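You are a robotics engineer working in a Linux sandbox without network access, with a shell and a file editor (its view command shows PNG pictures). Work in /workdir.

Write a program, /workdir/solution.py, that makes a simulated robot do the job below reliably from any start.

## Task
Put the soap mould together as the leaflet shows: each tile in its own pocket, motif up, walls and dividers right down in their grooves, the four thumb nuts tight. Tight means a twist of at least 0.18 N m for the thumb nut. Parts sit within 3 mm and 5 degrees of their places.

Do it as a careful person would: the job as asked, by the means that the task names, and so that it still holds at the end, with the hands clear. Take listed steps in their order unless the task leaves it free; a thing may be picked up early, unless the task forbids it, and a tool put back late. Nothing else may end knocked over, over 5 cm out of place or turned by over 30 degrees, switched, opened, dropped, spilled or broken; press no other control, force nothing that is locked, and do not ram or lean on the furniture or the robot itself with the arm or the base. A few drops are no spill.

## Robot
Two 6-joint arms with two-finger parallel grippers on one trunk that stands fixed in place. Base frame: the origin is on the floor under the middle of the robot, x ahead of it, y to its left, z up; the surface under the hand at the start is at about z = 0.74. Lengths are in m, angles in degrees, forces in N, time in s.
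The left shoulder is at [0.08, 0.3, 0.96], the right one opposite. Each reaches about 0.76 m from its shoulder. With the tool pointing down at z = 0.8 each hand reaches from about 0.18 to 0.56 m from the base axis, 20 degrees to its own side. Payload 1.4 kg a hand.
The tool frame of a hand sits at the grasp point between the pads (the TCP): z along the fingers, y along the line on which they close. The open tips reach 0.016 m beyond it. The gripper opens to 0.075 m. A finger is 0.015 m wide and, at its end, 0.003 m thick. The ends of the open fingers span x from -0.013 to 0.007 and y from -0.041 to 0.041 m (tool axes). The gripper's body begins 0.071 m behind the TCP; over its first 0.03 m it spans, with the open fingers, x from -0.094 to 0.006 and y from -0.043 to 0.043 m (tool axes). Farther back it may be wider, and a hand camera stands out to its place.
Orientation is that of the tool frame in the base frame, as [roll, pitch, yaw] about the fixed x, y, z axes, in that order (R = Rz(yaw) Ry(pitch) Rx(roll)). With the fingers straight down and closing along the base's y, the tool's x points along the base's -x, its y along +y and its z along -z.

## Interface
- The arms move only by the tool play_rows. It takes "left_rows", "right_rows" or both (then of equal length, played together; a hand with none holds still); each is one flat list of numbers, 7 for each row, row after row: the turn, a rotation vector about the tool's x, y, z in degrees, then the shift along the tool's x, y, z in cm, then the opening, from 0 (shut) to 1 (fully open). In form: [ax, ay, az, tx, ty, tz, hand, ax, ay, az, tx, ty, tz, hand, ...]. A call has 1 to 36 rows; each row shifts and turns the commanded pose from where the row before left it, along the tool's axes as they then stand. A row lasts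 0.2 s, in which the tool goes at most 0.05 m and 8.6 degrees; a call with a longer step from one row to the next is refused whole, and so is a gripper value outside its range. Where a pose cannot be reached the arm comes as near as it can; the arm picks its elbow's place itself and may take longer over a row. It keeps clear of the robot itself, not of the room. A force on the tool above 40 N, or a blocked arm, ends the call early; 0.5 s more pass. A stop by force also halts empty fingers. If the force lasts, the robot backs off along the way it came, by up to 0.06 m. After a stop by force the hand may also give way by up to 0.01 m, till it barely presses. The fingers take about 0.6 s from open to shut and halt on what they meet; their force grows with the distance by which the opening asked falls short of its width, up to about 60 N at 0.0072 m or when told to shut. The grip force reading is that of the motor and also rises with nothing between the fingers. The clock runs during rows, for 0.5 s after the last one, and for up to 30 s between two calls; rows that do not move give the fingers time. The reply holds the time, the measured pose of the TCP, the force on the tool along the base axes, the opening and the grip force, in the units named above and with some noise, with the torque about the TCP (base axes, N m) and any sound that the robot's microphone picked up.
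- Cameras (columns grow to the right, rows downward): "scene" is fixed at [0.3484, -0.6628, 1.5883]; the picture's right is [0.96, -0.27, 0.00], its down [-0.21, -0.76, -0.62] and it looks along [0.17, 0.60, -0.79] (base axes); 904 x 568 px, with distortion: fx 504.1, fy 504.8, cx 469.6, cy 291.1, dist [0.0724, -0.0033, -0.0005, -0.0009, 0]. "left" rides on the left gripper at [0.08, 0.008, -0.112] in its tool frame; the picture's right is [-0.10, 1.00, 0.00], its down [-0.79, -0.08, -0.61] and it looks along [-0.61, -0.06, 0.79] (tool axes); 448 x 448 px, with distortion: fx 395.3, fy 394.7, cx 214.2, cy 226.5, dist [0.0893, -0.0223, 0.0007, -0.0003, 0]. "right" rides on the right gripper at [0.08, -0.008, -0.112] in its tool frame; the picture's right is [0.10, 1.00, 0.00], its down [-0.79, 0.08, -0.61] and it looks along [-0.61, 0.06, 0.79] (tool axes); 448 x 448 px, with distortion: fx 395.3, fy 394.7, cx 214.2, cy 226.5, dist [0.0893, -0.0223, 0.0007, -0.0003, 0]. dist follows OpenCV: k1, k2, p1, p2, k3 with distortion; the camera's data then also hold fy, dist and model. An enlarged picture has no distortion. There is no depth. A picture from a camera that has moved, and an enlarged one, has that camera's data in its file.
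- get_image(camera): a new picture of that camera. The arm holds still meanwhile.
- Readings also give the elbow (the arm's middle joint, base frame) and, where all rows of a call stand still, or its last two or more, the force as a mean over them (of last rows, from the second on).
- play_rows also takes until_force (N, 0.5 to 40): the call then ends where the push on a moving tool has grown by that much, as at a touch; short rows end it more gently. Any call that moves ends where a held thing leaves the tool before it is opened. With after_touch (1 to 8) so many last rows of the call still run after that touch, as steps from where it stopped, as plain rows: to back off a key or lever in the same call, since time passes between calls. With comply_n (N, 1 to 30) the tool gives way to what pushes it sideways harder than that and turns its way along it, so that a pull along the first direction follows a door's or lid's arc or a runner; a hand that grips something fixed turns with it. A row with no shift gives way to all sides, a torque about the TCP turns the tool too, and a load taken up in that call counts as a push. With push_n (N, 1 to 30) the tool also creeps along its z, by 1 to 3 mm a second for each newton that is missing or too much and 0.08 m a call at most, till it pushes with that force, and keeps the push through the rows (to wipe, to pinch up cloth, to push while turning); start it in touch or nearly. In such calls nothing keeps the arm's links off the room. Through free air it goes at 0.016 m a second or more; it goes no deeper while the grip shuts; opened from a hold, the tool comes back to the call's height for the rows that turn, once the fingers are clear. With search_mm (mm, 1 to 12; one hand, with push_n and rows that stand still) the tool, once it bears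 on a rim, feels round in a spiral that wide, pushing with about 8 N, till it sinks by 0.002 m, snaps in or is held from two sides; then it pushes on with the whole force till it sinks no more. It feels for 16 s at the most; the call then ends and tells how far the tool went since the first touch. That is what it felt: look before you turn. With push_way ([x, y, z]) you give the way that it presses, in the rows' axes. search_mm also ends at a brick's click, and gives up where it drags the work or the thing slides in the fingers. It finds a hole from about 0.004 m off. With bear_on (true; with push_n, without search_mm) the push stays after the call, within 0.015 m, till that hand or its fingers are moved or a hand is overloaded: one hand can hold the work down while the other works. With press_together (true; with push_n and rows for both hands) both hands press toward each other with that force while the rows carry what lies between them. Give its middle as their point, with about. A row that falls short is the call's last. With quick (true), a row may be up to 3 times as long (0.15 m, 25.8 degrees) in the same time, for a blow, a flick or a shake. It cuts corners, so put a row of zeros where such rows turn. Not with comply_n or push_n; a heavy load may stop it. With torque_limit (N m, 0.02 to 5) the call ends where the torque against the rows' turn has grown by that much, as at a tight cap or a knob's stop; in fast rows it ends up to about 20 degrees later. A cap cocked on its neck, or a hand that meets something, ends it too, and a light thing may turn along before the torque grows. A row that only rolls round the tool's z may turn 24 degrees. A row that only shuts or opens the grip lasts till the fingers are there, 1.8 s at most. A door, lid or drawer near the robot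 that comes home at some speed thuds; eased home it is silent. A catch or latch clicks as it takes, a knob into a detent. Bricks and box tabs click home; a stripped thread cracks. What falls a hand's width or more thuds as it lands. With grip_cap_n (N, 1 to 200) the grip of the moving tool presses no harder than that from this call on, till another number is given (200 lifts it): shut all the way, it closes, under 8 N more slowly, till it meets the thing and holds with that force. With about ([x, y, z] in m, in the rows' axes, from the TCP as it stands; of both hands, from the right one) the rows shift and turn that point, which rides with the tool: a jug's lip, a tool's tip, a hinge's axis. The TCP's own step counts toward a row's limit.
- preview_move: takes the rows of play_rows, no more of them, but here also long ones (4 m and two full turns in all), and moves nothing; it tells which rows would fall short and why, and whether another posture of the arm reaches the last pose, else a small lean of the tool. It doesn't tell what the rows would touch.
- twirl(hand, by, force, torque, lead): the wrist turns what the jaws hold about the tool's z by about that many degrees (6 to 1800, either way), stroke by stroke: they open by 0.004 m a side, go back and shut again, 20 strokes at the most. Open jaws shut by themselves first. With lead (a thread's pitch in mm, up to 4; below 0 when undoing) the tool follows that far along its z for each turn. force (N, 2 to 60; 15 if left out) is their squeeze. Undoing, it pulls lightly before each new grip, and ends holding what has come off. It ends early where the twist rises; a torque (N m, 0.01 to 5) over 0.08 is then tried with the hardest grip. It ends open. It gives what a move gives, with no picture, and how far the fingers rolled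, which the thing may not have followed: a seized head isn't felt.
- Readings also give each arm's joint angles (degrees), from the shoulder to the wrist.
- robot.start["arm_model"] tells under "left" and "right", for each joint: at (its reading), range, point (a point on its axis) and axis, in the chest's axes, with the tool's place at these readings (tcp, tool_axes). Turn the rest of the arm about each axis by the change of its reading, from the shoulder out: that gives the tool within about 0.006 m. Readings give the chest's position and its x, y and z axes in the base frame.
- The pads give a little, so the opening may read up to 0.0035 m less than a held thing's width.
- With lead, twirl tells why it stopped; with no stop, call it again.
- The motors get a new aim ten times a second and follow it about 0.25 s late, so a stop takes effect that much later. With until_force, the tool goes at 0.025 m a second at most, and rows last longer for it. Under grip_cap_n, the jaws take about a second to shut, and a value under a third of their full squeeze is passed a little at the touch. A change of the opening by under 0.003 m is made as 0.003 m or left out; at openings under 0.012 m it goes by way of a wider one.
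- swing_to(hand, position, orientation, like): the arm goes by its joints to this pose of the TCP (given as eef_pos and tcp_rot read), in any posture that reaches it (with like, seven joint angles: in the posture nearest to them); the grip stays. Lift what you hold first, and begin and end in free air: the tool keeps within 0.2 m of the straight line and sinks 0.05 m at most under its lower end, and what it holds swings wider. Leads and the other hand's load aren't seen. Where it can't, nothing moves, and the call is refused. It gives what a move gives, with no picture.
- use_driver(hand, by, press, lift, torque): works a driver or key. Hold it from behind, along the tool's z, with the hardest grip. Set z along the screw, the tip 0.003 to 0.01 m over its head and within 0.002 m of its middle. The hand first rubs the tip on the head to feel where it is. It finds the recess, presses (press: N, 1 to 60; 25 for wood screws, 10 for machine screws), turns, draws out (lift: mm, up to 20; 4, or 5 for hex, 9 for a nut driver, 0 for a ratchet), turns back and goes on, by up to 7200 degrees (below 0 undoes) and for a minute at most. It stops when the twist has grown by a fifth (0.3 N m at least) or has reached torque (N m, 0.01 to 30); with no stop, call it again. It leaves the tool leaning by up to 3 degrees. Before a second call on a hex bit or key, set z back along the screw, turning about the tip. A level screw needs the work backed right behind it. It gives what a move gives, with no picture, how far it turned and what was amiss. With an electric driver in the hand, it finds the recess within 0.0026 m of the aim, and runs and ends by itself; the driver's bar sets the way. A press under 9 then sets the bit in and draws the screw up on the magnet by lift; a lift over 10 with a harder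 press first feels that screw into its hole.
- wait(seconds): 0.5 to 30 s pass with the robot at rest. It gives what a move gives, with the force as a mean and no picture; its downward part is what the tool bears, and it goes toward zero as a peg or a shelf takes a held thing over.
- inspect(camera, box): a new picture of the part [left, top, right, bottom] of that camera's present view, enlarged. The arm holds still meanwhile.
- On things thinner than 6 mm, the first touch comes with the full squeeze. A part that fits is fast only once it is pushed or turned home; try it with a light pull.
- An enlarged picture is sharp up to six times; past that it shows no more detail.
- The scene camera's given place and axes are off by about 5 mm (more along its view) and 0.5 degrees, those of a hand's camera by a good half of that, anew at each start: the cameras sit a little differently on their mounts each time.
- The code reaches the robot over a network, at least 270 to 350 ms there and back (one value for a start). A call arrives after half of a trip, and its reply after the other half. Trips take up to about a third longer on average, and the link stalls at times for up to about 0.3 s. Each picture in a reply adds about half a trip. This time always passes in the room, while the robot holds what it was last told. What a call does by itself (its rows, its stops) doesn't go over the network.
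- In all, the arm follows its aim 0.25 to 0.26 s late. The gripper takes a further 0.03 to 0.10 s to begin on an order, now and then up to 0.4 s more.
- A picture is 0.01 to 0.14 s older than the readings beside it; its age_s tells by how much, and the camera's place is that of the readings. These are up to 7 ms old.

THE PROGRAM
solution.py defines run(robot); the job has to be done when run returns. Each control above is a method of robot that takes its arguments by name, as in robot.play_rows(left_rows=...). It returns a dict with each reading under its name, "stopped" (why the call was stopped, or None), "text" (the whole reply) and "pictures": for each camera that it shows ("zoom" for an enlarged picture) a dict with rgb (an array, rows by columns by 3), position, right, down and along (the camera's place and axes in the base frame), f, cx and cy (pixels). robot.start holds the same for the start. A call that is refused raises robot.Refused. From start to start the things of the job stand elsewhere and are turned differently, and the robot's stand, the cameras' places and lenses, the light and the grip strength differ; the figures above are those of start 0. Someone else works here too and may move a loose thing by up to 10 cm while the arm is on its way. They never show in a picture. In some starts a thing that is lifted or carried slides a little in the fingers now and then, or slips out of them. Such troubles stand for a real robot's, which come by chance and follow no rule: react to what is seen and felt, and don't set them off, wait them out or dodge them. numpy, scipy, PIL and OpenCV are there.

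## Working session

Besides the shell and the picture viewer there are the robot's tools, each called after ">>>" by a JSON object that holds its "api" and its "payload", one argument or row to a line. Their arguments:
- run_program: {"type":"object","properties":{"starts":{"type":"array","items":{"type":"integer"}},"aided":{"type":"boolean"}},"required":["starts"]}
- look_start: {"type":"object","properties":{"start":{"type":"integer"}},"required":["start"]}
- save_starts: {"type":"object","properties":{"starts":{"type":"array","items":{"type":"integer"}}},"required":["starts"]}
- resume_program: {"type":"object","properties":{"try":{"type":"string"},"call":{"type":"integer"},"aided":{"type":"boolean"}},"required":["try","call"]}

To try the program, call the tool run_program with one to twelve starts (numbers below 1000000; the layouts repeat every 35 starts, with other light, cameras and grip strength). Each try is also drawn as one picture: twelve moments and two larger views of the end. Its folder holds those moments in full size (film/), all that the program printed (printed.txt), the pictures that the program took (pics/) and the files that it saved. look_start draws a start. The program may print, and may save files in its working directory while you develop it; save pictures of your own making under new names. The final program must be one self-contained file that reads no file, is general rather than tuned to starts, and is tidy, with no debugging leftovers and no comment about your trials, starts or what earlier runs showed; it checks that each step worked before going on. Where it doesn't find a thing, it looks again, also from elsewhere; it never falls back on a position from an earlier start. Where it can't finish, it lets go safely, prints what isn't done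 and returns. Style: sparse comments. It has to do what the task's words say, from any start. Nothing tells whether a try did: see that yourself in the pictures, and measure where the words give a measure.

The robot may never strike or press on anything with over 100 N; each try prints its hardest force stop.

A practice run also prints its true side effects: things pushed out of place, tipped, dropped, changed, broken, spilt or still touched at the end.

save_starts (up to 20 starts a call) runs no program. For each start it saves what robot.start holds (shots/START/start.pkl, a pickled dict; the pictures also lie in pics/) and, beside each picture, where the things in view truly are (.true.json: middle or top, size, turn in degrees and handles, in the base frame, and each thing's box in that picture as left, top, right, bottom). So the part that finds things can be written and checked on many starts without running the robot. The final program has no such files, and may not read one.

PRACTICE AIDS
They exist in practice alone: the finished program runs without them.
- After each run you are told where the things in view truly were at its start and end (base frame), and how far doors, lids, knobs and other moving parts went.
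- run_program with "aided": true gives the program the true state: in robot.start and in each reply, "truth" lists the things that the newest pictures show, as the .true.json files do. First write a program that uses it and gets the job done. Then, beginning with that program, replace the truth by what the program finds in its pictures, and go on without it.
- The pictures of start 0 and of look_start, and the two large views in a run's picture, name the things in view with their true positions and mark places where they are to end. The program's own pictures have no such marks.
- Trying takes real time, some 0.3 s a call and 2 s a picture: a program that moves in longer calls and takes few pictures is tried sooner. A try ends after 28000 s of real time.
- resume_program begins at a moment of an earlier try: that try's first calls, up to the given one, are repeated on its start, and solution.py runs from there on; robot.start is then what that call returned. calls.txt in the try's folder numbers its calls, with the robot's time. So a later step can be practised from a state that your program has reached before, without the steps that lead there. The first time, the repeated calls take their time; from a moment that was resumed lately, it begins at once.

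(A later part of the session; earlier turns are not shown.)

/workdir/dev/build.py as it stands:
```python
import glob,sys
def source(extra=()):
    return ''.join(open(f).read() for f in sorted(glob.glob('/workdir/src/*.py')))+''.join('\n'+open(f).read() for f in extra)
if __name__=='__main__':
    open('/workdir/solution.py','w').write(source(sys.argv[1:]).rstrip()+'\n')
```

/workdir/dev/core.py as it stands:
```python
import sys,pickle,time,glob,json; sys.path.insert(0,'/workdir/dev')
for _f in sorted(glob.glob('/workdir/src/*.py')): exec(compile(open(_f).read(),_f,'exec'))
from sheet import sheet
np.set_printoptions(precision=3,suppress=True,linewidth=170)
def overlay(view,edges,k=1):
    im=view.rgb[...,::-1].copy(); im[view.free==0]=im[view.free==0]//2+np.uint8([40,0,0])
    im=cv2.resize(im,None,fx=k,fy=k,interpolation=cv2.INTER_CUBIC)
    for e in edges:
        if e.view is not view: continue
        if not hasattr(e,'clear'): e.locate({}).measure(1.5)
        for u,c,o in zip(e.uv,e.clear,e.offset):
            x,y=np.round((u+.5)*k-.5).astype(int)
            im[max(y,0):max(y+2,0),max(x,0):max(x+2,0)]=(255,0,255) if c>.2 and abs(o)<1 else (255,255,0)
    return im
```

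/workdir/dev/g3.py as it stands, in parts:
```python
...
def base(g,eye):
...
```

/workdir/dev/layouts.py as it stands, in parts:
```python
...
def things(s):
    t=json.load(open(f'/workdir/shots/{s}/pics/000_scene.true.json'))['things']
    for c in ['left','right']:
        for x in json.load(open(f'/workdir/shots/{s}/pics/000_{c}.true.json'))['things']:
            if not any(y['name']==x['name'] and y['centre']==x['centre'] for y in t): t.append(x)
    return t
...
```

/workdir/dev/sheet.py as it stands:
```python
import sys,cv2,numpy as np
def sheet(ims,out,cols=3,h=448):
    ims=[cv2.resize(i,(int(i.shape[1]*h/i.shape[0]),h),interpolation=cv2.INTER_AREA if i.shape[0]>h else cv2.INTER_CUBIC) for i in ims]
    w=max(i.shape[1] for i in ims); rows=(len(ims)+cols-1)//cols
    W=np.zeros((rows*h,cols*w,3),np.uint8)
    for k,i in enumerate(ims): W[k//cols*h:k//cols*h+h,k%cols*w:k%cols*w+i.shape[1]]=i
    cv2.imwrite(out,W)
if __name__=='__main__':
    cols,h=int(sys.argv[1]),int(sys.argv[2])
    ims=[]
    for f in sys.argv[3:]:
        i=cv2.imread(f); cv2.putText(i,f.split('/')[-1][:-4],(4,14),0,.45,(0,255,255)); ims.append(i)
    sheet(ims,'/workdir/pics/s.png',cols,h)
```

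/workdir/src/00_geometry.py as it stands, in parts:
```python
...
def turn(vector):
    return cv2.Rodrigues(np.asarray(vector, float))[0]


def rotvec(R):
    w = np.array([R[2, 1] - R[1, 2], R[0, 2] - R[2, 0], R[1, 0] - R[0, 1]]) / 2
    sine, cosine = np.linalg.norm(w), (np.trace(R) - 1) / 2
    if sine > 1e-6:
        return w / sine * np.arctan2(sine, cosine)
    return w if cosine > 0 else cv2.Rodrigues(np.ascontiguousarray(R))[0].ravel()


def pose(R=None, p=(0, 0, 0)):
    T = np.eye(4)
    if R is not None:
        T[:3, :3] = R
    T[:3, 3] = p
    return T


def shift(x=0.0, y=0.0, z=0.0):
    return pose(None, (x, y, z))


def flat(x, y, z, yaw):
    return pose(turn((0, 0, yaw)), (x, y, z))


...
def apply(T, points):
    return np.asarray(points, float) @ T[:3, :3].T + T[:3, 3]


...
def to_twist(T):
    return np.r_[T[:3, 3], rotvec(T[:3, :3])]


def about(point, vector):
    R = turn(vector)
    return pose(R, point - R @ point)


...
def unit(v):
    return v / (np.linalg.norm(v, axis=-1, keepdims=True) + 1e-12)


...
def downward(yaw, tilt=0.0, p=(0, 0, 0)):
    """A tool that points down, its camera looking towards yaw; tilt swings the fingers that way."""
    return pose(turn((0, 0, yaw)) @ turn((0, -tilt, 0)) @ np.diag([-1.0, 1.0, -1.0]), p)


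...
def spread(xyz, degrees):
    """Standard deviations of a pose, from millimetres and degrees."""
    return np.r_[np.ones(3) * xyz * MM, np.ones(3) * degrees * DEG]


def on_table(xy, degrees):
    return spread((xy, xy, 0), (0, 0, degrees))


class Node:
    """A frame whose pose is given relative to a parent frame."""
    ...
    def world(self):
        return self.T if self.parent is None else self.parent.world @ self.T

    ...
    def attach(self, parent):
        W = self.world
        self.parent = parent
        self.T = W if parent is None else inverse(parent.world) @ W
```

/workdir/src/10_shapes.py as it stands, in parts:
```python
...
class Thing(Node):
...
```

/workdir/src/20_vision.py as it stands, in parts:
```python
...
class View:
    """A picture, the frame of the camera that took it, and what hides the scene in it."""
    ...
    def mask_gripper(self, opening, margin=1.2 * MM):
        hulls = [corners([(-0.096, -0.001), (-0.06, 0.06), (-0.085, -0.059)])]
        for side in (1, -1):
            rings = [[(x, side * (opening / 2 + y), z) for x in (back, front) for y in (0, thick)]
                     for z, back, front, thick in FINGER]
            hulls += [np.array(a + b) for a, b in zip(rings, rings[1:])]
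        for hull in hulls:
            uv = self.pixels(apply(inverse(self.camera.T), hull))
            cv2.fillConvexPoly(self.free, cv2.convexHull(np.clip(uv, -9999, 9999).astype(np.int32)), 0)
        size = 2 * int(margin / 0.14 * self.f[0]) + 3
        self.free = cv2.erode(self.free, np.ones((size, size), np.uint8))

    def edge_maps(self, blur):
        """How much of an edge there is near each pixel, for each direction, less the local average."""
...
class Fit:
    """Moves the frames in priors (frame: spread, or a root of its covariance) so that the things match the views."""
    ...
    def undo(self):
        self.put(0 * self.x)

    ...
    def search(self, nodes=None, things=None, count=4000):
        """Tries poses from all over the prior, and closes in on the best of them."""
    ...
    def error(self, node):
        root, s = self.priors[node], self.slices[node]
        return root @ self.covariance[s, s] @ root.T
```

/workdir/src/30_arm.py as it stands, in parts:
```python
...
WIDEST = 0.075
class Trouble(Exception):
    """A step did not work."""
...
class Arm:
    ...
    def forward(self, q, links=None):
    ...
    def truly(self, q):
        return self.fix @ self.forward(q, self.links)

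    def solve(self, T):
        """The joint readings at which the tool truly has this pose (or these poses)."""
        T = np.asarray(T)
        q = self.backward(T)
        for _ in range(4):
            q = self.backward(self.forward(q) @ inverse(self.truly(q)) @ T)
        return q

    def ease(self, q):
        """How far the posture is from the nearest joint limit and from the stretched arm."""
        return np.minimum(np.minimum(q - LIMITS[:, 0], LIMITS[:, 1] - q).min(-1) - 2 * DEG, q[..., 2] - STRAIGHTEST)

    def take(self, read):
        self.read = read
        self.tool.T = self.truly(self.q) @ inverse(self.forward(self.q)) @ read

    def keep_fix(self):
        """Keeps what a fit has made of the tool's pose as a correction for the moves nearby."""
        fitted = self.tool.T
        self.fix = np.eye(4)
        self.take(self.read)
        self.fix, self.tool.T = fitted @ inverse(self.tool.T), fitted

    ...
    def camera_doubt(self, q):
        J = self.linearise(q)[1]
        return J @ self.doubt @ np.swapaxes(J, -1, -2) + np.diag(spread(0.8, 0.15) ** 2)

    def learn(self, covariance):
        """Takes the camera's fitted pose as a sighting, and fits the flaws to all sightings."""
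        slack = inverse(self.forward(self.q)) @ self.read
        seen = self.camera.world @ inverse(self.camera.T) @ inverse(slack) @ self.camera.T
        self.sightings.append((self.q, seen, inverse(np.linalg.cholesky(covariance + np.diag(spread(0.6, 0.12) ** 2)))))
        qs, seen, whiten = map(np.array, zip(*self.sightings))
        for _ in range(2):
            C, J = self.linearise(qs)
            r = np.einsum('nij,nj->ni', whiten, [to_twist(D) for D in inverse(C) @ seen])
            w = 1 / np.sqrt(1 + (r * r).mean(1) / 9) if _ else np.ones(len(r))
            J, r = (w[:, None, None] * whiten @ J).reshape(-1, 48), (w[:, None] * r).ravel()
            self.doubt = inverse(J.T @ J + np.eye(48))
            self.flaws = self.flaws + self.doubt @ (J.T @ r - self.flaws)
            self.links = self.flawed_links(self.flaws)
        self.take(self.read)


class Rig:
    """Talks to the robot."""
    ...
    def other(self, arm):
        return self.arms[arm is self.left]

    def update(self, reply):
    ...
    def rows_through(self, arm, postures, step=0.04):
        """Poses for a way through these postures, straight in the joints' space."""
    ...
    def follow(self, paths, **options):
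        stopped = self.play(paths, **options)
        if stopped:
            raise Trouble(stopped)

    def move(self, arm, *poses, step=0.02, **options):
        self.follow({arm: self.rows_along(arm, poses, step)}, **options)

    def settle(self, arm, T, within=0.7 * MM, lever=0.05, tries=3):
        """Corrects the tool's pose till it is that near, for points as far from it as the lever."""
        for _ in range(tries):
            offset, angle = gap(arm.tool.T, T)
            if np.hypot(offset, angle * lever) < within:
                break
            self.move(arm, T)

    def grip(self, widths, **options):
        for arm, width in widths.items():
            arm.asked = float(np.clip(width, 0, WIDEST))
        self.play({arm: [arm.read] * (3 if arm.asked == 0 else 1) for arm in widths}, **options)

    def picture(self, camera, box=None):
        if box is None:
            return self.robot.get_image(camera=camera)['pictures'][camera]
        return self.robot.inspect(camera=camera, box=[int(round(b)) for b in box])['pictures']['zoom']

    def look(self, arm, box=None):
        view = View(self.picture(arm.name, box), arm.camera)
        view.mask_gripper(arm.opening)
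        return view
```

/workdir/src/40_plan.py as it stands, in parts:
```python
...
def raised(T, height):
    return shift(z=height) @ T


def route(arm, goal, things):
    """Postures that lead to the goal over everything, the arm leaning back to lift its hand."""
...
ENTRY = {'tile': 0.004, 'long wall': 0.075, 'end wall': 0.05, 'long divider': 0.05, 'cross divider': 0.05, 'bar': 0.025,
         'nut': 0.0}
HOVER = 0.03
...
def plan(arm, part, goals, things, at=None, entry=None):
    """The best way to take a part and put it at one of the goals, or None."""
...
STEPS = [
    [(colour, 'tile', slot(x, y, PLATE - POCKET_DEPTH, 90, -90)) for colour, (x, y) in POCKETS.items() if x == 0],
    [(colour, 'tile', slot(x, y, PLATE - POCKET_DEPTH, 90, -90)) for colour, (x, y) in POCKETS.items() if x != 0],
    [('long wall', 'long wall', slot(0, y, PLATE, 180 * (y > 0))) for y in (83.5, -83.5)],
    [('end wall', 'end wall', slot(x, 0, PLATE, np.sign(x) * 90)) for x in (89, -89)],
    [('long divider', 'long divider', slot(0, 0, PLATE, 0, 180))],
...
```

```bash
cd /workdir
python3 - <<'EOF'
s=open('/workdir/src/30_arm.py').read()
s=s.replace('''    def learn(self, covariance):
        """Takes the camera's fitted pose as a sighting, and fits the flaws to all sightings."""
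        slack = inverse(self.forward(self.q)) @ self.read
        seen = self.camera.world @ inverse(self.camera.T) @ inverse(slack) @ self.camera.T
''','''    def learn(self, camera, covariance):
        """Takes the camera's fitted pose as a sighting, and fits the flaws to all sightings."""
        seen = camera @ inverse(self.read @ self.camera.T) @ self.forward(self.q) @ self.camera.T
''')
s=s.replace('''        view = View(self.picture(arm.name, box), arm.camera)
        view.mask_gripper(arm.opening)
        return view
''','''        return View(self.picture(arm.name, box), arm.camera).mask_gripper(arm.opening)
''')
open('/workdir/src/30_arm.py','w').write(s)
s=open('/workdir/src/20_vision.py').read()
s=s.replace('''np.ones((size, size), np.uint8))
''','''np.ones((size, size), np.uint8))
        return self
''')
open('/workdir/src/20_vision.py','w').write(s)
EOF
cat > src/60_job.py <<'EOF'
# ---------------------------------------------------------------- the job

class Job:
    def __init__(self, robot):
        self.rig = Rig(robot)
        self.things, self.placed, self.base = [], [], None

    def around(self, *but):
        return [t for t in self.things if t not in but and all(t is not arm.held for arm in self.rig.arms)]

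    def swing(self, arm, T, opening=None):
        goal = arm.solve(T) if np.ndim(T) == 2 else T
        if arm.ease(goal) < -6 * DEG:
            raise Trouble(f'the {arm.name} arm cannot reach there')
        if opening is not None:
            arm.asked = opening
        way = route(arm, goal, self.around())
        if way:
            self.rig.follow({arm: self.rig.rows_through(arm, way)})
        arm.fix = np.eye(4)
        arm.take(arm.read)

    def park(self, arm):
        rest = np.array([-40, 12, 0, 0, 90, 0]) * DEG + np.array([0, 0, 92, 76, 0, 0]) * DEG
        if abs(arm.q - rest).max() > 5 * DEG:
            self.swing(arm, rest)

    def use(self, arm):
        self.park(self.rig.other(arm))

    def find_mount(self, arm, pictures):
        views = [View(p, arm.camera) for p in pictures]
        fingers = Thing('fingers', np.eye(4), parent=arm.tool)
        fit = Fit(views, [fingers], {arm.camera: spread(3, 0.25)}, spacing=3).search(count=6000).search(count=300).refine()
        if fit.support()[0] < 0.55:
            fit.undo()

    def viewpoints(self, arm, count=1500):
        """Postures from which the hand's camera sees the base."""
        sight = unit(arm.camera.T[:3, 2] - 0.2 * arm.camera.T[:3, 1])
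        poses = []
        for _ in range(count):
            T = downward(RNG.uniform(-np.pi, np.pi), RNG.uniform(-20, 35) * DEG) @ pose(turn((RNG.uniform(-0.3, 0.3), 0, 0)))
            target = apply(self.base.world, (*RNG.uniform(-0.04, 0.04, 2), 0.016))
            T[:3, 3] = target - T[:3, :3] @ (arm.camera.T[:3, 3] + sight * RNG.uniform(0.22, 0.44))
            low = apply(T, [(0, 0, 0.016), (0.1, 0, -0.11), (-0.096, 0, -0.047)])[:, 2].min()
            if low > TABLE + 0.135 and T[0, 3] > 0.24 and T[1, 3] * arm.side > -0.15 and (T[:3, :3] @ sight)[2] < -0.55:
                poses.append(T)
        postures = arm.solve(poses)
        return postures[arm.ease(postures) > 4 * DEG]

    def calibrate(self, arm):
        self.use(arm)
        postures = self.viewpoints(arm)[:150]
        for _ in range(16):
            if len(arm.sightings) >= 9:
                return
            if len(arm.sightings) < 2:
                steepness = -(arm.truly(postures) @ arm.camera.T)[:, 2, 2]
                worth = steepness + 0.1 * RNG.random(len(postures))
            else:
                worth = np.linalg.slogdet(arm.camera_doubt(postures))[1] - 0.3 * abs(postures - arm.q).max(1)
            self.swing(arm, postures[worth.argmax()], WIDEST)
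            postures = np.delete(postures, worth.argmax(), 0)
            view = self.rig.look(arm)
            view.camera = Node(arm.camera.world)
            doubt = np.linalg.cholesky(arm.camera_doubt(arm.q))
            fit = Fit([view], [self.base], {view.camera: doubt}, self.around())
            fit.search(count=20000 if len(arm.sightings) < 3 else 4000).search(count=300).refine()
            support, points = fit.support()
            if support > 0.68 and points > 60:
                arm.learn(view.camera.T, fit.error(view.camera))
        if len(arm.sightings) < 4:
            raise Trouble(f'the {arm.name} camera does not make out the base')

    def sight(self, arm, part, reach=5):
        """Fits the things on the table to a new picture from this hand; tells whether the part is there."""
        view = self.rig.look(arm)
        near = [t for t in self.around() if t is part or t.parent is None and gap(t.world, part.world)[0] < 0.13]
        priors = {t: on_table(reach, 0.6 * reach) if t is part else on_table(3, 1.5) for t in near}
        priors[arm.tool] = spread(1.5, 0.3)
        fit = Fit([view], near, priors, self.around())
        fit.search([part, arm.tool], [part])
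        for t in near:
            if t is not part:
                fit.search([t], [t], 500)
        support, points = fit.refine().support(part)
        if support < 0.55 or points < 12:
            fit.undo()
            return False
        arm.keep_fix()
        return True

    def pick(self, way, part):
        arm, rig = way.arm, self.rig
        self.use(arm)
        self.swing(arm, raised(way.pick(part), HOVER), way.opening)
        for reach in (5, 2, 2):
            if not self.sight(arm, part, reach):
                raise Trouble(f'the {part.name} is not where it was')
            hover = raised(way.pick(part), HOVER)
            if gap(arm.tool.T, hover)[0] < 0.003:
                break
            rig.move(arm, hover)
        T = way.pick(part)
        rig.settle(arm, raised(T, part.shape.size[2] - (T[2, 3] - part.world[2, 3] - 0.019)), 0.001, tries=2)
        rig.move(arm, T, step=0.012)
        rig.settle(arm, T, 0.0012, tries=2)
        rig.grip({arm: 0})
        if not -0.004 < arm.opening - part.shape.size[1] < 0.002:
            raise Trouble(f'the fingers missed the {part.name}')
        part.attach(arm.tool)
        across = part.T[:3, 1] * np.sign(part.T[1, 1])
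        part.T = pose(turn(np.cross(across, (0, 1, 0)))) @ part.T
        part.T[1, 3] -= (part.T @ np.r_[0, 0, part.shape.size[2] / 2, 1])[1]
        arm.held = part
        rig.move(arm, raised(T, HOVER), step=0.015)

    def sight_held(self, arm, wide):
        """Fits the part in the hand, and the mould under it, to a new picture."""
        part, mould = arm.held, [self.base] + self.placed
        view = self.rig.look(arm)
        k = 1 if wide else 0.35
        priors = {part: spread((3 * k, 0.4, 2 * k), (0.5, 2.5 * k, 0.4)), self.base: on_table(4 * k, 1.5 * k), arm.tool: spread(1.5 * k, 0.3 * k)}
        priors.update({t: on_table(0.4, 0.15) for t in self.placed})
        fit = Fit([view], [part] + mould, priors, self.around())
        fit.search([part], [part], 2000).search([self.base, arm.tool], mould, 3000).refine()
        arm.keep_fix()
        return fit

    def place(self, arm, where):
        rig, part = self.rig, arm.held
        entry = ENTRY[part.kind]
        tool_at = lambda height: raised(self.base.world @ where @ inverse(part.T), height)
        self.swing(arm, tool_at(entry + (0.016 if part.kind == 'tile' else 0.01)))
        self.sight_held(arm, True)
        rig.settle(arm, tool_at(entry + 0.003), 0.001, 0.07, 2)
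        self.sight_held(arm, False)
        rig.settle(arm, tool_at(entry + 0.002), 0.0005, 0.07, 4)
        self.insert(arm, tool_at(0))
        rig.grip({arm: part.shape.size[1] + 0.004})
        arm.held = None
        part.parent, part.T = self.base, where.copy()
        self.placed.append(part)
        rig.move(arm, raised(arm.tool.T, HOVER), step=0.015)

    def insert(self, arm, home):
        rig, part = self.rig, arm.held
        lever = part.shape.size[0] / 2
        size = 0.0
        for _ in range(14):
            left = arm.tool.T[2, 3] - home[2, 3]
            centre = raised(home, left)
            middle = (centre @ part.T)[:3, 3]
            poses = [shift(size * np.cos(k), size * np.sin(k)) @ about(middle, UP * 0.5 * size / lever * np.sin(0.6 * k)) @ centre
                     for k in np.arange(12) * np.pi / 3 + RNG.uniform(0, 6)] + [centre]
            path = list(arm.forward(arm.solve(poses + [raised(centre, -0.01)])))
            way = arm.read[:3, :3].T @ unit(path.pop()[:3, 3] - path[-1][:3, 3])
            rig.follow({arm: path if size else path[:6]}, push_n=4, push_way=way.tolist())
            now = arm.tool.T[2, 3] - home[2, 3]
            if now < 0.0015:
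                return
            if left - now < 0.003:
                size = min(size + 0.0012, 0.005)
        raise Trouble(f'the {part.name} does not go home')


EOF
cat > dev/debug.py <<'EOF'
# ======== development only
import pickle, time, os, traceback
np.set_printoptions(precision=2, suppress=True, linewidth=170)
DBG = dict(calls=0, fits=0, t0=time.time())
def say(*a): print(f"[{DBG['calls']} {time.time()-DBG['t0']:.0f}s]", *a, flush=True)
def tw(T): return to_twist(T)*[1e3,1e3,1e3,57.3,57.3,57.3]
class Tap:
    def __init__(s, robot): s._r=robot; s.start=robot.start; s.Refused=robot.Refused; s.truth={}
    def __getattr__(s, name):
        def call(**k):
            r=getattr(s._r,name)(**k); DBG['calls']+=1
            if r.get('stopped'): say('STOPPED',name,r['stopped'])
            if name not in('play_rows','get_image','inspect') or 'search_mm' in k or 'sound' in r['text'] or 'hear' in r['text']: say(name,'TEXT',[l for l in r['text'].split('\n') if not l.startswith(('left_','right_','chest','truth'))][:4])
            if 'truth' in r: DBG['truth']=r['truth']
            return r
        return call
def overlay(view,edges):
    im=view.rgb[...,::-1].copy()
    for e in edges:
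        if e.view is not view: continue
        for u,c,o in zip(e.uv,e.clear,e.offset):
            x,y=np.round(u).astype(int)
            if x>=0 and y>=0: im[y:y+2,x:x+2]=(255,0,255) if c>.2 and abs(o)<1 else (255,255,0)
    return im
_refine=Fit.refine
def refine(self,*a,**k):
    _refine(self,*a,**k)
    import sys
    who=sys._getframe(1).f_code.co_name
    if who in DBG.get('quiet',()): return self
    DBG['fits']+=1; os.makedirs('fits',exist_ok=True)
    cv2.imwrite(f"fits/{DBG['calls']:04d}_{who}.jpg",np.hstack([cv2.resize(overlay(v,self.edges),None,fx=448/v.rgb.shape[0],fy=448/v.rgb.shape[0]) for v in self.views]))
    moved={n:tw(inverse(self.start[n])@n.T) for n in self.priors}
    main=[t for t in self.things if t in self.priors and (t.parent is None or not isinstance(t.parent,Thing))][:3]
    say(' fit',who,'%.2f/%d'%self.support(),'|'.join(f"{t.name} %.2f/%d {moved[t].round(1)}"%self.support(t) for t in main),*[moved[n].round(1) for n in moved if not isinstance(n,Thing)])
    return self
Fit.refine=refine
_play=Rig.play
def play(self,paths,**o):
    r=_play(self,paths,**o)
    if 'push_n' in o or DBG.get('verbose'):
        for arm,p in paths.items(): say('  play',arm.name,len(p),'pos',arm.tool.T[:3,3]*1e3,'off',(arm.read[:3,3]-p[-1][:3,3])*1e3,(rotvec(arm.read[:3,:3]@p[-1][:3,:3].T)/DEG).round(1),'F',self.reply[arm.name+'_ft_force'],'w %.1f'%(arm.opening*1e3))
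    return r
Rig.play=play
def truth_things(truth):
    out=[]
    for t in truth:
        n=t['name']; kind={'mould base':'base','clamp bar':'bar','thumb nut':'nut'}.get(n,'tile' if 'tile' in n else n)
        out.append(Thing(kind,flat(*t['centre'][:2],t['foot_top_z'][0],(t['yaw']+90*(kind=='tile'))*DEG),n.split()[0] if kind=='tile' else kind))
    return out
def checkpoint(job):
    r=job.rig.robot; job.rig.robot=None; rep=job.rig.reply; job.rig.reply=None
    os.makedirs('ck',exist_ok=True); open(f"ck/{DBG['calls']}.pkl",'wb').write(dumps(job)); job.rig.robot=r; job.rig.reply=rep; say('checkpoint')
import io
class _P(pickle.Pickler):
    def persistent_id(s,o):
        if isinstance(o,type) and o.__name__ in globals() and globals()[o.__name__] is o: return ('c',o.__name__)
        if isinstance(o,Shape): return ('s',[k for k,v in SHAPES.items() if v is o][0])
    def reducer_override(s,o):
        if not isinstance(o,type) and type(o).__name__ in globals() and globals()[type(o).__name__] is type(o) and hasattr(o,'__dict__'):
            import copyreg; return copyreg._reconstructor,(type(o),object,None),o.__dict__
        return NotImplemented
class _U(pickle.Unpickler):
    def persistent_load(s,p): return globals()[p[1]] if p[0]=='c' else SHAPES[p[1]]
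def dumps(o): b=io.BytesIO(); _P(b).dump(o); return b.getvalue()
def restore(path,robot):
    job=_U(open(path,'rb')).load(); job.rig.robot=robot; DBG['calls']=int(os.path.basename(path)[:-4])
    if robot is not None and 'left_eef_pos' in robot.start: job.rig.update(robot.start)
    return job
EOF
cat > dev/t1.py <<'EOF'
def run(robot):
    robot=Tap(robot); job=Job(robot); rig=job.rig
    job.things=truth_things(robot.start['truth']); job.base=job.things[0]
    D=[t for t in job.things if 'divider' in t.kind]; T=D[0].T.copy(); T[:3,3]=np.mean([d.T[:3,3] for d in D],0)-(0,0,.006); job.things.append(Thing('rack',T))
    for arm in rig.arms:
        job.find_mount(arm,[robot.start['pictures'][arm.name]])
    for arm in rig.arms: job.calibrate(arm)
    job.park(rig.right)
    checkpoint(job)
    for step in STEPS[:4]:
        for name,kind,slots in step:
            arm=rig.right if kind in('tile','bar') else rig.left
            t0=time.time()
            ways=[(plan(arm,p,[job.base.world@s for s in slots],job.things),p) for p in job.things if p.name==name and p not in job.placed]
            ways=[w for w in ways if w[0]]
            if not ways: say('no plan',name); continue
            way,part=min(ways,key=lambda w:w[0].cost)
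            say('PLAN',name,'cost %.1f'%way.cost,'grasp',way.grasp[:3,3]*1e3,'tilt %.0f'%(np.arcsin(way.grasp[0,2])/DEG),'open',way.opening,'%.1fs'%(time.time()-t0))
            where=inverse(job.base.world)@way.goal
            job.pick(way,part); job.place(arm,where); checkpoint(job)
    job.park(rig.left)
EOF
python3 dev/build.py dev/debug.py dev/t1.py
```

```text
(no output)
```

>>> {"api": "run_program", "payload": {
  "starts": [0],
  "aided": true
}}

```text
start 0: the program crashed; ended at 275 s after 172 calls; force stops 0; side effects: sm side0 is still touched; picture: runs/012_start0/film.png
truly, at the start (base frame, m): mould base middle [0.473, 0.01, 0.786], turned -91.0 degrees; pink motif tile middle [0.427, -0.271, 0.747], turned -91.0 degrees; yellow motif tile middle [0.348, -0.412, 0.747], turned 116.0 degrees; teal motif tile middle [0.441, -0.185, 0.747], turned 20.0 degrees; purple motif tile middle [0.351, -0.167, 0.747], turned -99.0 degrees; orange motif tile middle [0.467, -0.384, 0.747], turned -172.0 degrees; blue motif tile middle [0.33, -0.288, 0.747], turned -3.0 degrees; long wall middle [0.342, 0.332, 0.765], turned -92.0 degrees; end wall middle [0.45, 0.329, 0.765], turned 86.0 degrees; cross divider middle [0.592, 0.322, 0.771], turned -95.0 degrees; clamp bar middle [0.564, -0.263, 0.745], turned -89.0 degrees; long wall middle [0.399, 0.298, 0.765], turned 87.0 degrees; end wall middle [0.494, 0.348, 0.765], turned -97.0 degrees; cross divider middle [0.632, 0.319, 0.771], turned -95.0 degrees; clamp bar middle [0.672, -0.072, 0.745], turned 79.0 degrees; long divider middle [0.553, 0.325, 0.771], turned -95.0 degrees
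truly, at the end (base frame, m): mould base middle [0.473, 0.01, 0.786], turned -91.0 degrees; pink motif tile middle [0.513, 0.067, 0.762], turned -91.0 degrees; yellow motif tile middle [0.511, 0.01, 0.762], turned 89.0 degrees; teal motif tile middle [0.51, -0.047, 0.762], turned 89.0 degrees; purple motif tile middle [0.435, 0.068, 0.762], turned -91.0 degrees; orange motif tile middle [0.435, 0.012, 0.762], turned -91.0 degrees; blue motif tile middle [0.434, -0.046, 0.762], turned 89.0 degrees; long wall middle [0.545, 0.011, 0.856], turned 89.0 degrees; end wall middle [0.45, 0.329, 0.765], turned 86.0 degrees; clamp bar middle [0.564, -0.263, 0.745], turned -89.0 degrees; long wall middle [0.399, 0.298, 0.765], turned 87.0 degrees; end wall middle [0.494, 0.348, 0.765], turned -97.0 degrees; clamp bar middle [0.672, -0.072, 0.745], turned 79.0 degrees; long divider middle [0.553, 0.325, 0.771], turned -95.0 degrees; thumb nut middle [0.323, 0.171, 0.747], turned 120.0 degrees; thumb nut middle [0.315, 0.123, 0.747], turned -75.0 degrees
f [ 0.57 -0.47 -8.01] [ 0.2 -0.1 -0.2] F [1.3, 2.2, 5.2] w 49.0
[143 178s] checkpoint
[143 179s] PLAN blue cost 2.4 grasp [ 0.6  -0.   23.01] tilt -5 open 0.068 0.2s
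[145 182s]  fit sight 0.88/123 blue 0.88/123 [ 0.3  0.7  0.   0.   0.  -0.8] [-0.4  0.  -5.7 -0.   0.6 -0. ]
[147 183s]  fit sight 0.92/124 blue 0.92/124 [0.3 0.1 0.  0.  0.  0.1] [-0.2  0.1 -0.5 -0.1  0.6  0. ]
[153 193s]  fit sight_held 0.79/471 blue 0.78/102 [ 0.7 -0.   1.6 -0.  -0.7  0.1]|base 0.89/215 [ 1.8  0.1  0.   0.   0.  -0.4] [-0.1  0.2 -1.1 -0.2  0.1 -0. ]
[156 196s]  fit sight_held 0.82/452 blue 0.78/102 [-0.1 -0.  -0.1 -0.   0.   0. ]|base 0.83/199 [ 0.3  0.8  0.   0.   0.  -0.2] [ 0.2  0.   1.   0.   0.  -0. ]
[159 200s]   play right 6 pos [433.76 -46.88 772.12] off [ 0.32 -0.04 -7.38] [0.1 0.2 0.1] F [-0.2, 0.3, 1.7] w 49.0
[161 202s] checkpoint
[161 202s] PLAN long wall cost 5.7 grasp [49.74  0.   45.27] tilt -15 open 0.036000000000000004 0.1s
[164 208s]  fit sight 0.88/318 long wall 0.90/159 [-1.   0.4  0.   0.   0.   0.1]|end wall 0.95/20 [ 0.8 -0.7  0.   0.   0.  -0.5]|long wall 0.84/138 [ 0.5 -0.2  0.   0.   0.  -0.6] [ 0.8 -0.3 -4.6 -0.4 -0.3 -0.1]
[166 209s]  fit sight 0.87/320 long wall 0.89/159 [-0.4  0.1  0.   0.   0.   0.1]|end wall 0.90/22 [ 0.1 -0.7  0.   0.   0.  -0.1]|long wall 0.83/138 [ 0.4 -0.2  0.   0.   0.   0.1] [-0.3 -0.3 -0.  -0.3 -0.1 -0.1]
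[172 227s]  fit sight_held 0.79/375 long wall 0.69/87 [ 2.1  0.1 -3.6 -0.1 -2.3  0.3]|base 0.79/125 [-1.9 10.9  0.   0.   0.   0.1] [-0.2  1.5  2.2  0.2  0.4  0.1]
Traceback (most recent call last):
  File "solution.py", line 1201, in run
    job.pick(way,part); job.place(arm,where); checkpoint(job)
                        ~~~~~~~~~^^^^^^^^^^^
  File "solution.py", line 1080, in place
    rig.settle(arm, tool_at(entry + 0.003), 0.001, 0.07, 2)
    ~~~~~~~~~~^^^^^^^^^^^^^^^^^^^^^^^^^^^^^^^^^^^^^^^^^^^^^
  File "solution.py", line 729, in settle
    self.move(arm, T)
    ~~~~~~~~~^^^^^^^^
  File "solution.py", line 721, in move
    self.follow({arm: self.rows_along(arm, poses, step)}, **options)
                      ~~~~~~~~~~~~~~~^^^^^^^^^^^^^^^^^^
  File "solution.py", line 712, in rows_along
    raise Trouble(f'the {arm.name} arm cannot reach there')
<run_path>.Trouble: the left arm cannot reach there
```

```bash
cd /workdir; cut -c1-230 $(ls -d runs/* | tail -1)/printed.txt
```

```text
[0 0s]  fit find_mount 0.81/197  [-2.7 -0.   2.7  0.1  0.1 -0.1]
[0 0s]  fit find_mount 0.85/186  [-3.8  1.6 -2.8  0.1  0.2  0.4]
[3 6s]  fit calibrate 0.91/349  [  1.4 -13.    5.2   0.   -3.2  -1.5]
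[5 8s]  fit calibrate 0.89/367  [-0.9  0.7  2.6 -0.3 -0.2  0.2]
[7 11s]  fit calibrate 0.81/439  [ 1.5  2.2  1.  -0.1  0.2  0.3]
[9 14s]  fit calibrate 0.76/458  [ 0.4  0.5 -0.9 -0.   0.  -0.3]
[11 17s]  fit calibrate 0.83/428  [-0.1 -2.1 -0.1 -0.2 -0.  -0.3]
[13 19s]  fit calibrate 0.94/420  [ 1.1 -0.3  0.8 -0.1  0.1  0.1]
[15 21s]  fit calibrate 0.85/383  [ 0.4  0.5 -0.5  0.1 -0.   0.1]
[17 23s]  fit calibrate 0.81/492  [-0.1 -0.1 -0.3  0.1  0.3 -0.1]
[19 25s]  fit calibrate 0.80/321  [ 0.1  1.3  0.2 -0.2  0.1  0.1]
[22 30s]  fit calibrate 0.93/385  [ -0.8 -11.1  11.8  -2.9  -0.2  -2.7]
[24 34s]  fit calibrate 0.90/336  [ 2.3  1.5  0.1  0.5 -0.4  0. ]
[26 37s]  fit calibrate 0.83/444  [-0.9 -0.9  1.7  0.1 -0.2 -0.1]
[28 39s]  fit calibrate 0.87/478  [-0.3 -1.2 -0.  -0.4 -0.1 -0. ]
[30 42s]  fit calibrate 0.94/312  [-0.7 -1.1 -0.3  0.   0.2 -0. ]
[32 44s]  fit calibrate 0.87/324  [ 0.9  0.8  0.8  0.   0.  -0.2]
[34 47s]  fit calibrate 0.92/341  [-1.1  0.7  1.   0.   0.1 -0.2]
[36 50s]  fit calibrate 0.81/361  [ 0.1 -0.2  1.1 -0.  -0.1  0. ]
[38 52s]  fit calibrate 0.85/478  [-0.6  0.3 -0.9  0.   0.2  0.1]
[39 55s] checkpoint
[39 55s] PLAN yellow cost 0.8 grasp [ 4.6  -0.   23.79] tilt -20 open 0.068 0.0s
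[41 57s]  fit sight 0.87/215 yellow 0.94/116 [ 0.4 -0.1  0.   0.   0.  -0.1]|orange 0.82/55 [-0.1 -1.3  0.   0.   0.   0.2]|blue 0.78/44 [-0.2  1.4  0.   0.   0.  -0. ] [-1.7 -0.3 -2.8 -0.1 -0.   0.1]
[43 59s]  fit sight 0.87/215 yellow 0.91/119 [ 0.1  0.   0.   0.   0.  -0. ]|orange 0.84/50 [ 0.1 -0.2  0.   0.   0.  -0. ]|blue 0.79/46 [ 0.2 -0.1  0.   0.   0.  -0. ] [-0.1 -0.  -0.1 -0.1 -0.   0. ]
[50 69s]  fit sight_held 0.89/460 yellow 0.92/101 [ 0.3  0.   0.4 -0.1 -1.1 -0.1]|base 0.88/359 [ 0.6 -0.   0.   0.   0.  -0. ] [ 0.1  0.1  0.2 -0.1  0.3  0.1]
[53 72s]  fit sight_held 0.87/464 yellow 0.91/102 [-0.1 -0.  -0.  -0.   0.   0. ]|base 0.86/361 [-1.1 -0.6  0.   0.   0.   0.1] [ 0.3 -0.2  1.   0.1  0.  -0. ]
[58 77s]   play right 6 pos [506.62  10.41 772.84] off [  0.37   0.49 -11.33] [ 0.1 -0.3 -0. ] F [-2.4, -1.1, 5.3] w 48.7
[60 79s] checkpoint
[60 79s] PLAN orange cost 0.1 grasp [-0.6   0.   23.01] tilt 5 open 0.068 0.0s
[62 82s]  fit sight 0.91/121 pink 0.00/0 [0. 0. 0. 0. 0. 0.]|orange 0.91/121 [ 0.1 -0.6  0.   0.   0.  -0.1] [-0.4  0.1 -4.4 -0.2  0.4  0. ]
[64 84s]  fit sight 0.90/124 pink 0.00/0 [0. 0. 0. 0. 0. 0.]|orange 0.90/124 [0.1 0.2 0.  0.  0.  0.1] [ 0.1 -0.1  0.1 -0.1  0.3  0. ]
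[70 92s]  fit sight_held 0.84/444 orange 0.81/102 [ 0.5  0.  -0.6  0.2 -0.5  0.3]|base 0.87/300 [ 0.3 -0.2  0.   0.   0.   0. ] [-0.   0.   0.1 -0.   0.1 -0. ]
[73 95s]  fit sight_held 0.77/502 orange 0.77/102 [-0.1  0.   0.2  0.2  0.1  0.2]|base 0.77/330 [ 0.3  0.8  0.   0.   0.  -0.1] [ 0.1  0.  -0.1  0.1  0.1 -0. ]
[78 101s]   play right 6 pos [433.58  10.72 772.62] off [ 0.46  0.02 -6.8 ] [ 0.1 -0.1 -0.1] F [-3.8, -1.7, 2.4] w 49.0
[80 103s] checkpoint
[80 103s] PLAN pink cost 2.9 grasp [-13.87   0.    23.79] tilt 25 open 0.068 0.0s
[82 106s]  fit sight 0.89/184 pink 0.90/114 [-0.9 -0.5  0.   0.   0.   0.2]|teal 0.87/69 [-0.6  0.4  0.   0.   0.   0.2]|purple 0.00/0 [ 0.  0.  0.  0.  0. -0.] [-1.6  0.3 -3.2 -0.1  0.4  0.1]
[84 107s]  fit sight 0.87/166 pink 0.88/111 [-0.3 -0.6  0.   0.   0.  -0.1]|teal 0.85/54 [-0.5  0.3  0.   0.   0.  -0.1]|purple 0.00/0 [ 0.  0.  0.  0.  0. -0.] [-0.5  0.5 -0.6 -0.1  0.   0. ]
[91 116s]  fit sight_held 0.83/375 pink 0.96/90 [ 1.2 -0.   0.3  0.1  1.1  0.4]|base 0.76/172 [ 0.3  0.7  0.   0.   0.  -0.1] [ 0.2  0.   0.1  0.3  0.2 -0.2]
[94 119s]  fit sight_held 0.79/354 pink 0.88/72 [-0.8  0.  -0.1 -0.3 -1.2 -0.1]|base 0.73/178 [-0.5 -0.4  0.   0.   0.   0.1] [ 0.6 -0.1  1.3 -0.   0.1  0. ]
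[99 125s]   play right 6 pos [500.    66.41 772.36] off [ 1.02 -0.2  -9.33] [ 0.  -0.3 -0.1] F [0.5, 0.8, 6.5] w 48.7
[101 127s] checkpoint
[101 127s] PLAN teal cost 2.3 grasp [12.6  -0.   23.79] tilt -20 open 0.068 0.1s
[103 131s]  fit sight 0.83/151 teal 0.80/112 [0.3 0.1 0.  0.  0.  0.2]|purple 0.92/38 [-0.6 -0.6  0.   0.   0.   0.3] [-1.7  0.3 -5.3 -0.1  0.5  0.1]
[105 132s]  fit sight 0.84/156 teal 0.82/114 [ 0.2 -0.1  0.   0.   0.  -0. ]|purple 0.89/42 [-0.2 -0.2  0.   0.   0.   0.2] [-0.2  0.  -0.1 -0.   0.1  0. ]
[112 142s]  fit sight_held 0.85/380 teal 0.93/89 [-1.8  0.2  0.2  0.3 -1.2 -0. ]|base 0.89/168 [ 0.  -0.9  0.   0.   0.   0.1] [-0.3  0.  -0.4 -0.   0.1  0. ]
[115 145s]  fit sight_held 0.82/342 teal 0.81/72 [ 1.  -0.1 -0.1  0.   0.5  0. ]|base 0.79/151 [-0.9 -0.1  0.   0.   0.  -0.1] [ 0.2 -0.1  0.6 -0.1 -0.1  0.1]
[120 150s]   play right 6 pos [497.9  -46.97 772.54] off [ 0.8  -0.57 -6.3 ] [-0.  -0.3 -0.2] F [-2.3, -1.5, 5.4] w 48.7
[122 153s] checkpoint
[122 153s] PLAN purple cost 1.2 grasp [-3.29  0.   23.65] tilt 15 open 0.068 0.0s
[124 155s]  fit sight 0.85/133 purple 0.83/112 [ 0.7  0.6  0.   0.   0.  -0.4]|blue 0.91/20 [-1.5 -0.6  0.   0.   0.   0.4] [-1.1  0.3 -5.2 -0.2 -0.1  0.1]
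[126 157s]  fit sight 0.83/136 purple 0.84/119 [ 0.1 -0.   0.   0.   0.  -0. ]|blue 0.78/16 [-0.2 -0.1  0.   0.   0.   0.4] [ 0.1  0.1 -0.  -0.   0.1  0. ]
[133 166s]  fit sight_held 0.79/410 purple 0.85/105 [-0.5 -0.   0.8 -0.2  1.6  0.1]|base 0.71/161 [0.3 1.1 0.  0.  0.  0.2] [-0.1  0.  -1.   0.3  0.3 -0.1]
[136 169s]  fit sight_held 0.84/422 purple 0.87/102 [-0.1  0.   0.  -0.1  0.6  0. ]|base 0.82/185 [-1.  -1.2  0.   0.   0.   0.2] [-0.1 -0.1  0.3 -0.   0.   0. ]
[141 176s]   play right 6 pos [431.79  68.38 774.6 ] off [ 0.57 -0.47 -8.01] [ 0.2 -0.1 -0.2] F [1.3, 2.2, 5.2] w 49.0
[143 178s] checkpoint
[143 179s] PLAN blue cost 2.4 grasp [ 0.6  -0.   23.01] tilt -5 open 0.068 0.2s
[145 182s]  fit sight 0.88/123 blue 0.88/123 [ 0.3  0.7  0.   0.   0.  -0.8] [-0.4  0.  -5.7 -0.   0.6 -0. ]
[147 183s]  fit sight 0.92/124 blue 0.92/124 [0.3 0.1 0.  0.  0.  0.1] [-0.2  0.1 -0.5 -0.1  0.6  0. ]
[153 193s]  fit sight_held 0.79/471 blue 0.78/102 [ 0.7 -0.   1.6 -0.  -0.7  0.1]|base 0.89/215 [ 1.8  0.1  0.   0.   0.  -0.4] [-0.1  0.2 -1.1 -0.2  0.1 -0. ]
[156 196s]  fit sight_held 0.82/452 blue 0.78/102 [-0.1 -0.  -0.1 -0.   0.   0. ]|base 0.83/199 [ 0.3  0.8  0.   0.   0.  -0.2] [ 0.2  0.   1.   0.   0.  -0. ]
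[159 200s]   play right 6 pos [433.76 -46.88 772.12] off [ 0.32 -0.04 -7.38] [0.1 0.2 0.1] F [-0.2, 0.3, 1.7] w 49.0
[161 202s] checkpoint
[161 202s] PLAN long wall cost 5.7 grasp [49.74  0.   45.27] tilt -15 open 0.036000000000000004 0.1s
[164 208s]  fit sight 0.88/318 long wall 0.90/159 [-1.   0.4  0.   0.   0.   0.1]|end wall 0.95/20 [ 0.8 -0.7  0.   0.   0.  -0.5]|long wall 0.84/138 [ 0.5 -0.2  0.   0.   0.  -0.6] [ 0.8 -0.3 -4.6 -0.4 -0.3 -0.1]
[166 209s]  fit sight 0.87/320 long wall 0.89/159 [-0.4  0.1  0.   0.   0.   0.1]|end wall 0.90/22 [ 0.1 -0.7  0.   0.   0.  -0.1]|long wall 0.83/138 [ 0.4 -0.2  0.   0.   0.   0.1] [-0.3 -0.3 -0.  -0.3 -0.1 -0.1]
[172 227s]  fit sight_held 0.79/375 long wall 0.69/87 [ 2.1  0.1 -3.6 -0.1 -2.3  0.3]|base 0.79/125 [-1.9 10.9  0.   0.   0.   0.1] [-0.2  1.5  2.2  0.2  0.4  0.1]
Traceback (most recent call last):
  File "solution.py", line 1201, in run
    job.pick(way,part); job.place(arm,where); checkpoint(job)
                        ~~~~~~~~~^^^^^^^^^^^
  File "solution.py", line 1080, in place
    rig.settle(arm, tool_at(entry + 0.003), 0.001, 0.07, 2)
    ~~~~~~~~~~^^^^^^^^^^^^^^^^^^^^^^^^^^^^^^^^^^^^^^^^^^^^^
  File "solution.py", line 729, in settle
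    self.move(arm, T)
    ~~~~~~~~~^^^^^^^^
  File "solution.py", line 721, in move
    self.follow({arm: self.rows_along(arm, poses, step)}, **options)
                      ~~~~~~~~~~~~~~~^^^^^^^^^^^^^^^^^^
  File "solution.py", line 712, in rows_along
    raise Trouble(f'the {arm.name} arm cannot reach there')
<run_path>.Trouble: the left arm cannot reach there
```

```bash
cd /workdir && R=runs/012_start0; ls $R/fits | tr '\n' ' ' | tail -c 400; python3 dev/sheet.py 4 448 $R/fits/0041* $R/fits/0094* $R/fits/0164* $R/fits/0172*
```

```text
0062_sight.jpg 0064_sight.jpg 0070_sight_held.jpg 0073_sight_held.jpg 0082_sight.jpg 0084_sight.jpg 0091_sight_held.jpg 0094_sight_held.jpg 0103_sight.jpg 0105_sight.jpg 0112_sight_held.jpg 0115_sight_held.jpg 0124_sight.jpg 0126_sight.jpg 0133_sight_held.jpg 0136_sight_held.jpg 0145_sight.jpg 0147_sight.jpg 0153_sight_held.jpg 0156_sight_held.jpg 0164_sight.jpg 0166_sight.jpg 0172_sight_held.jpg 
```

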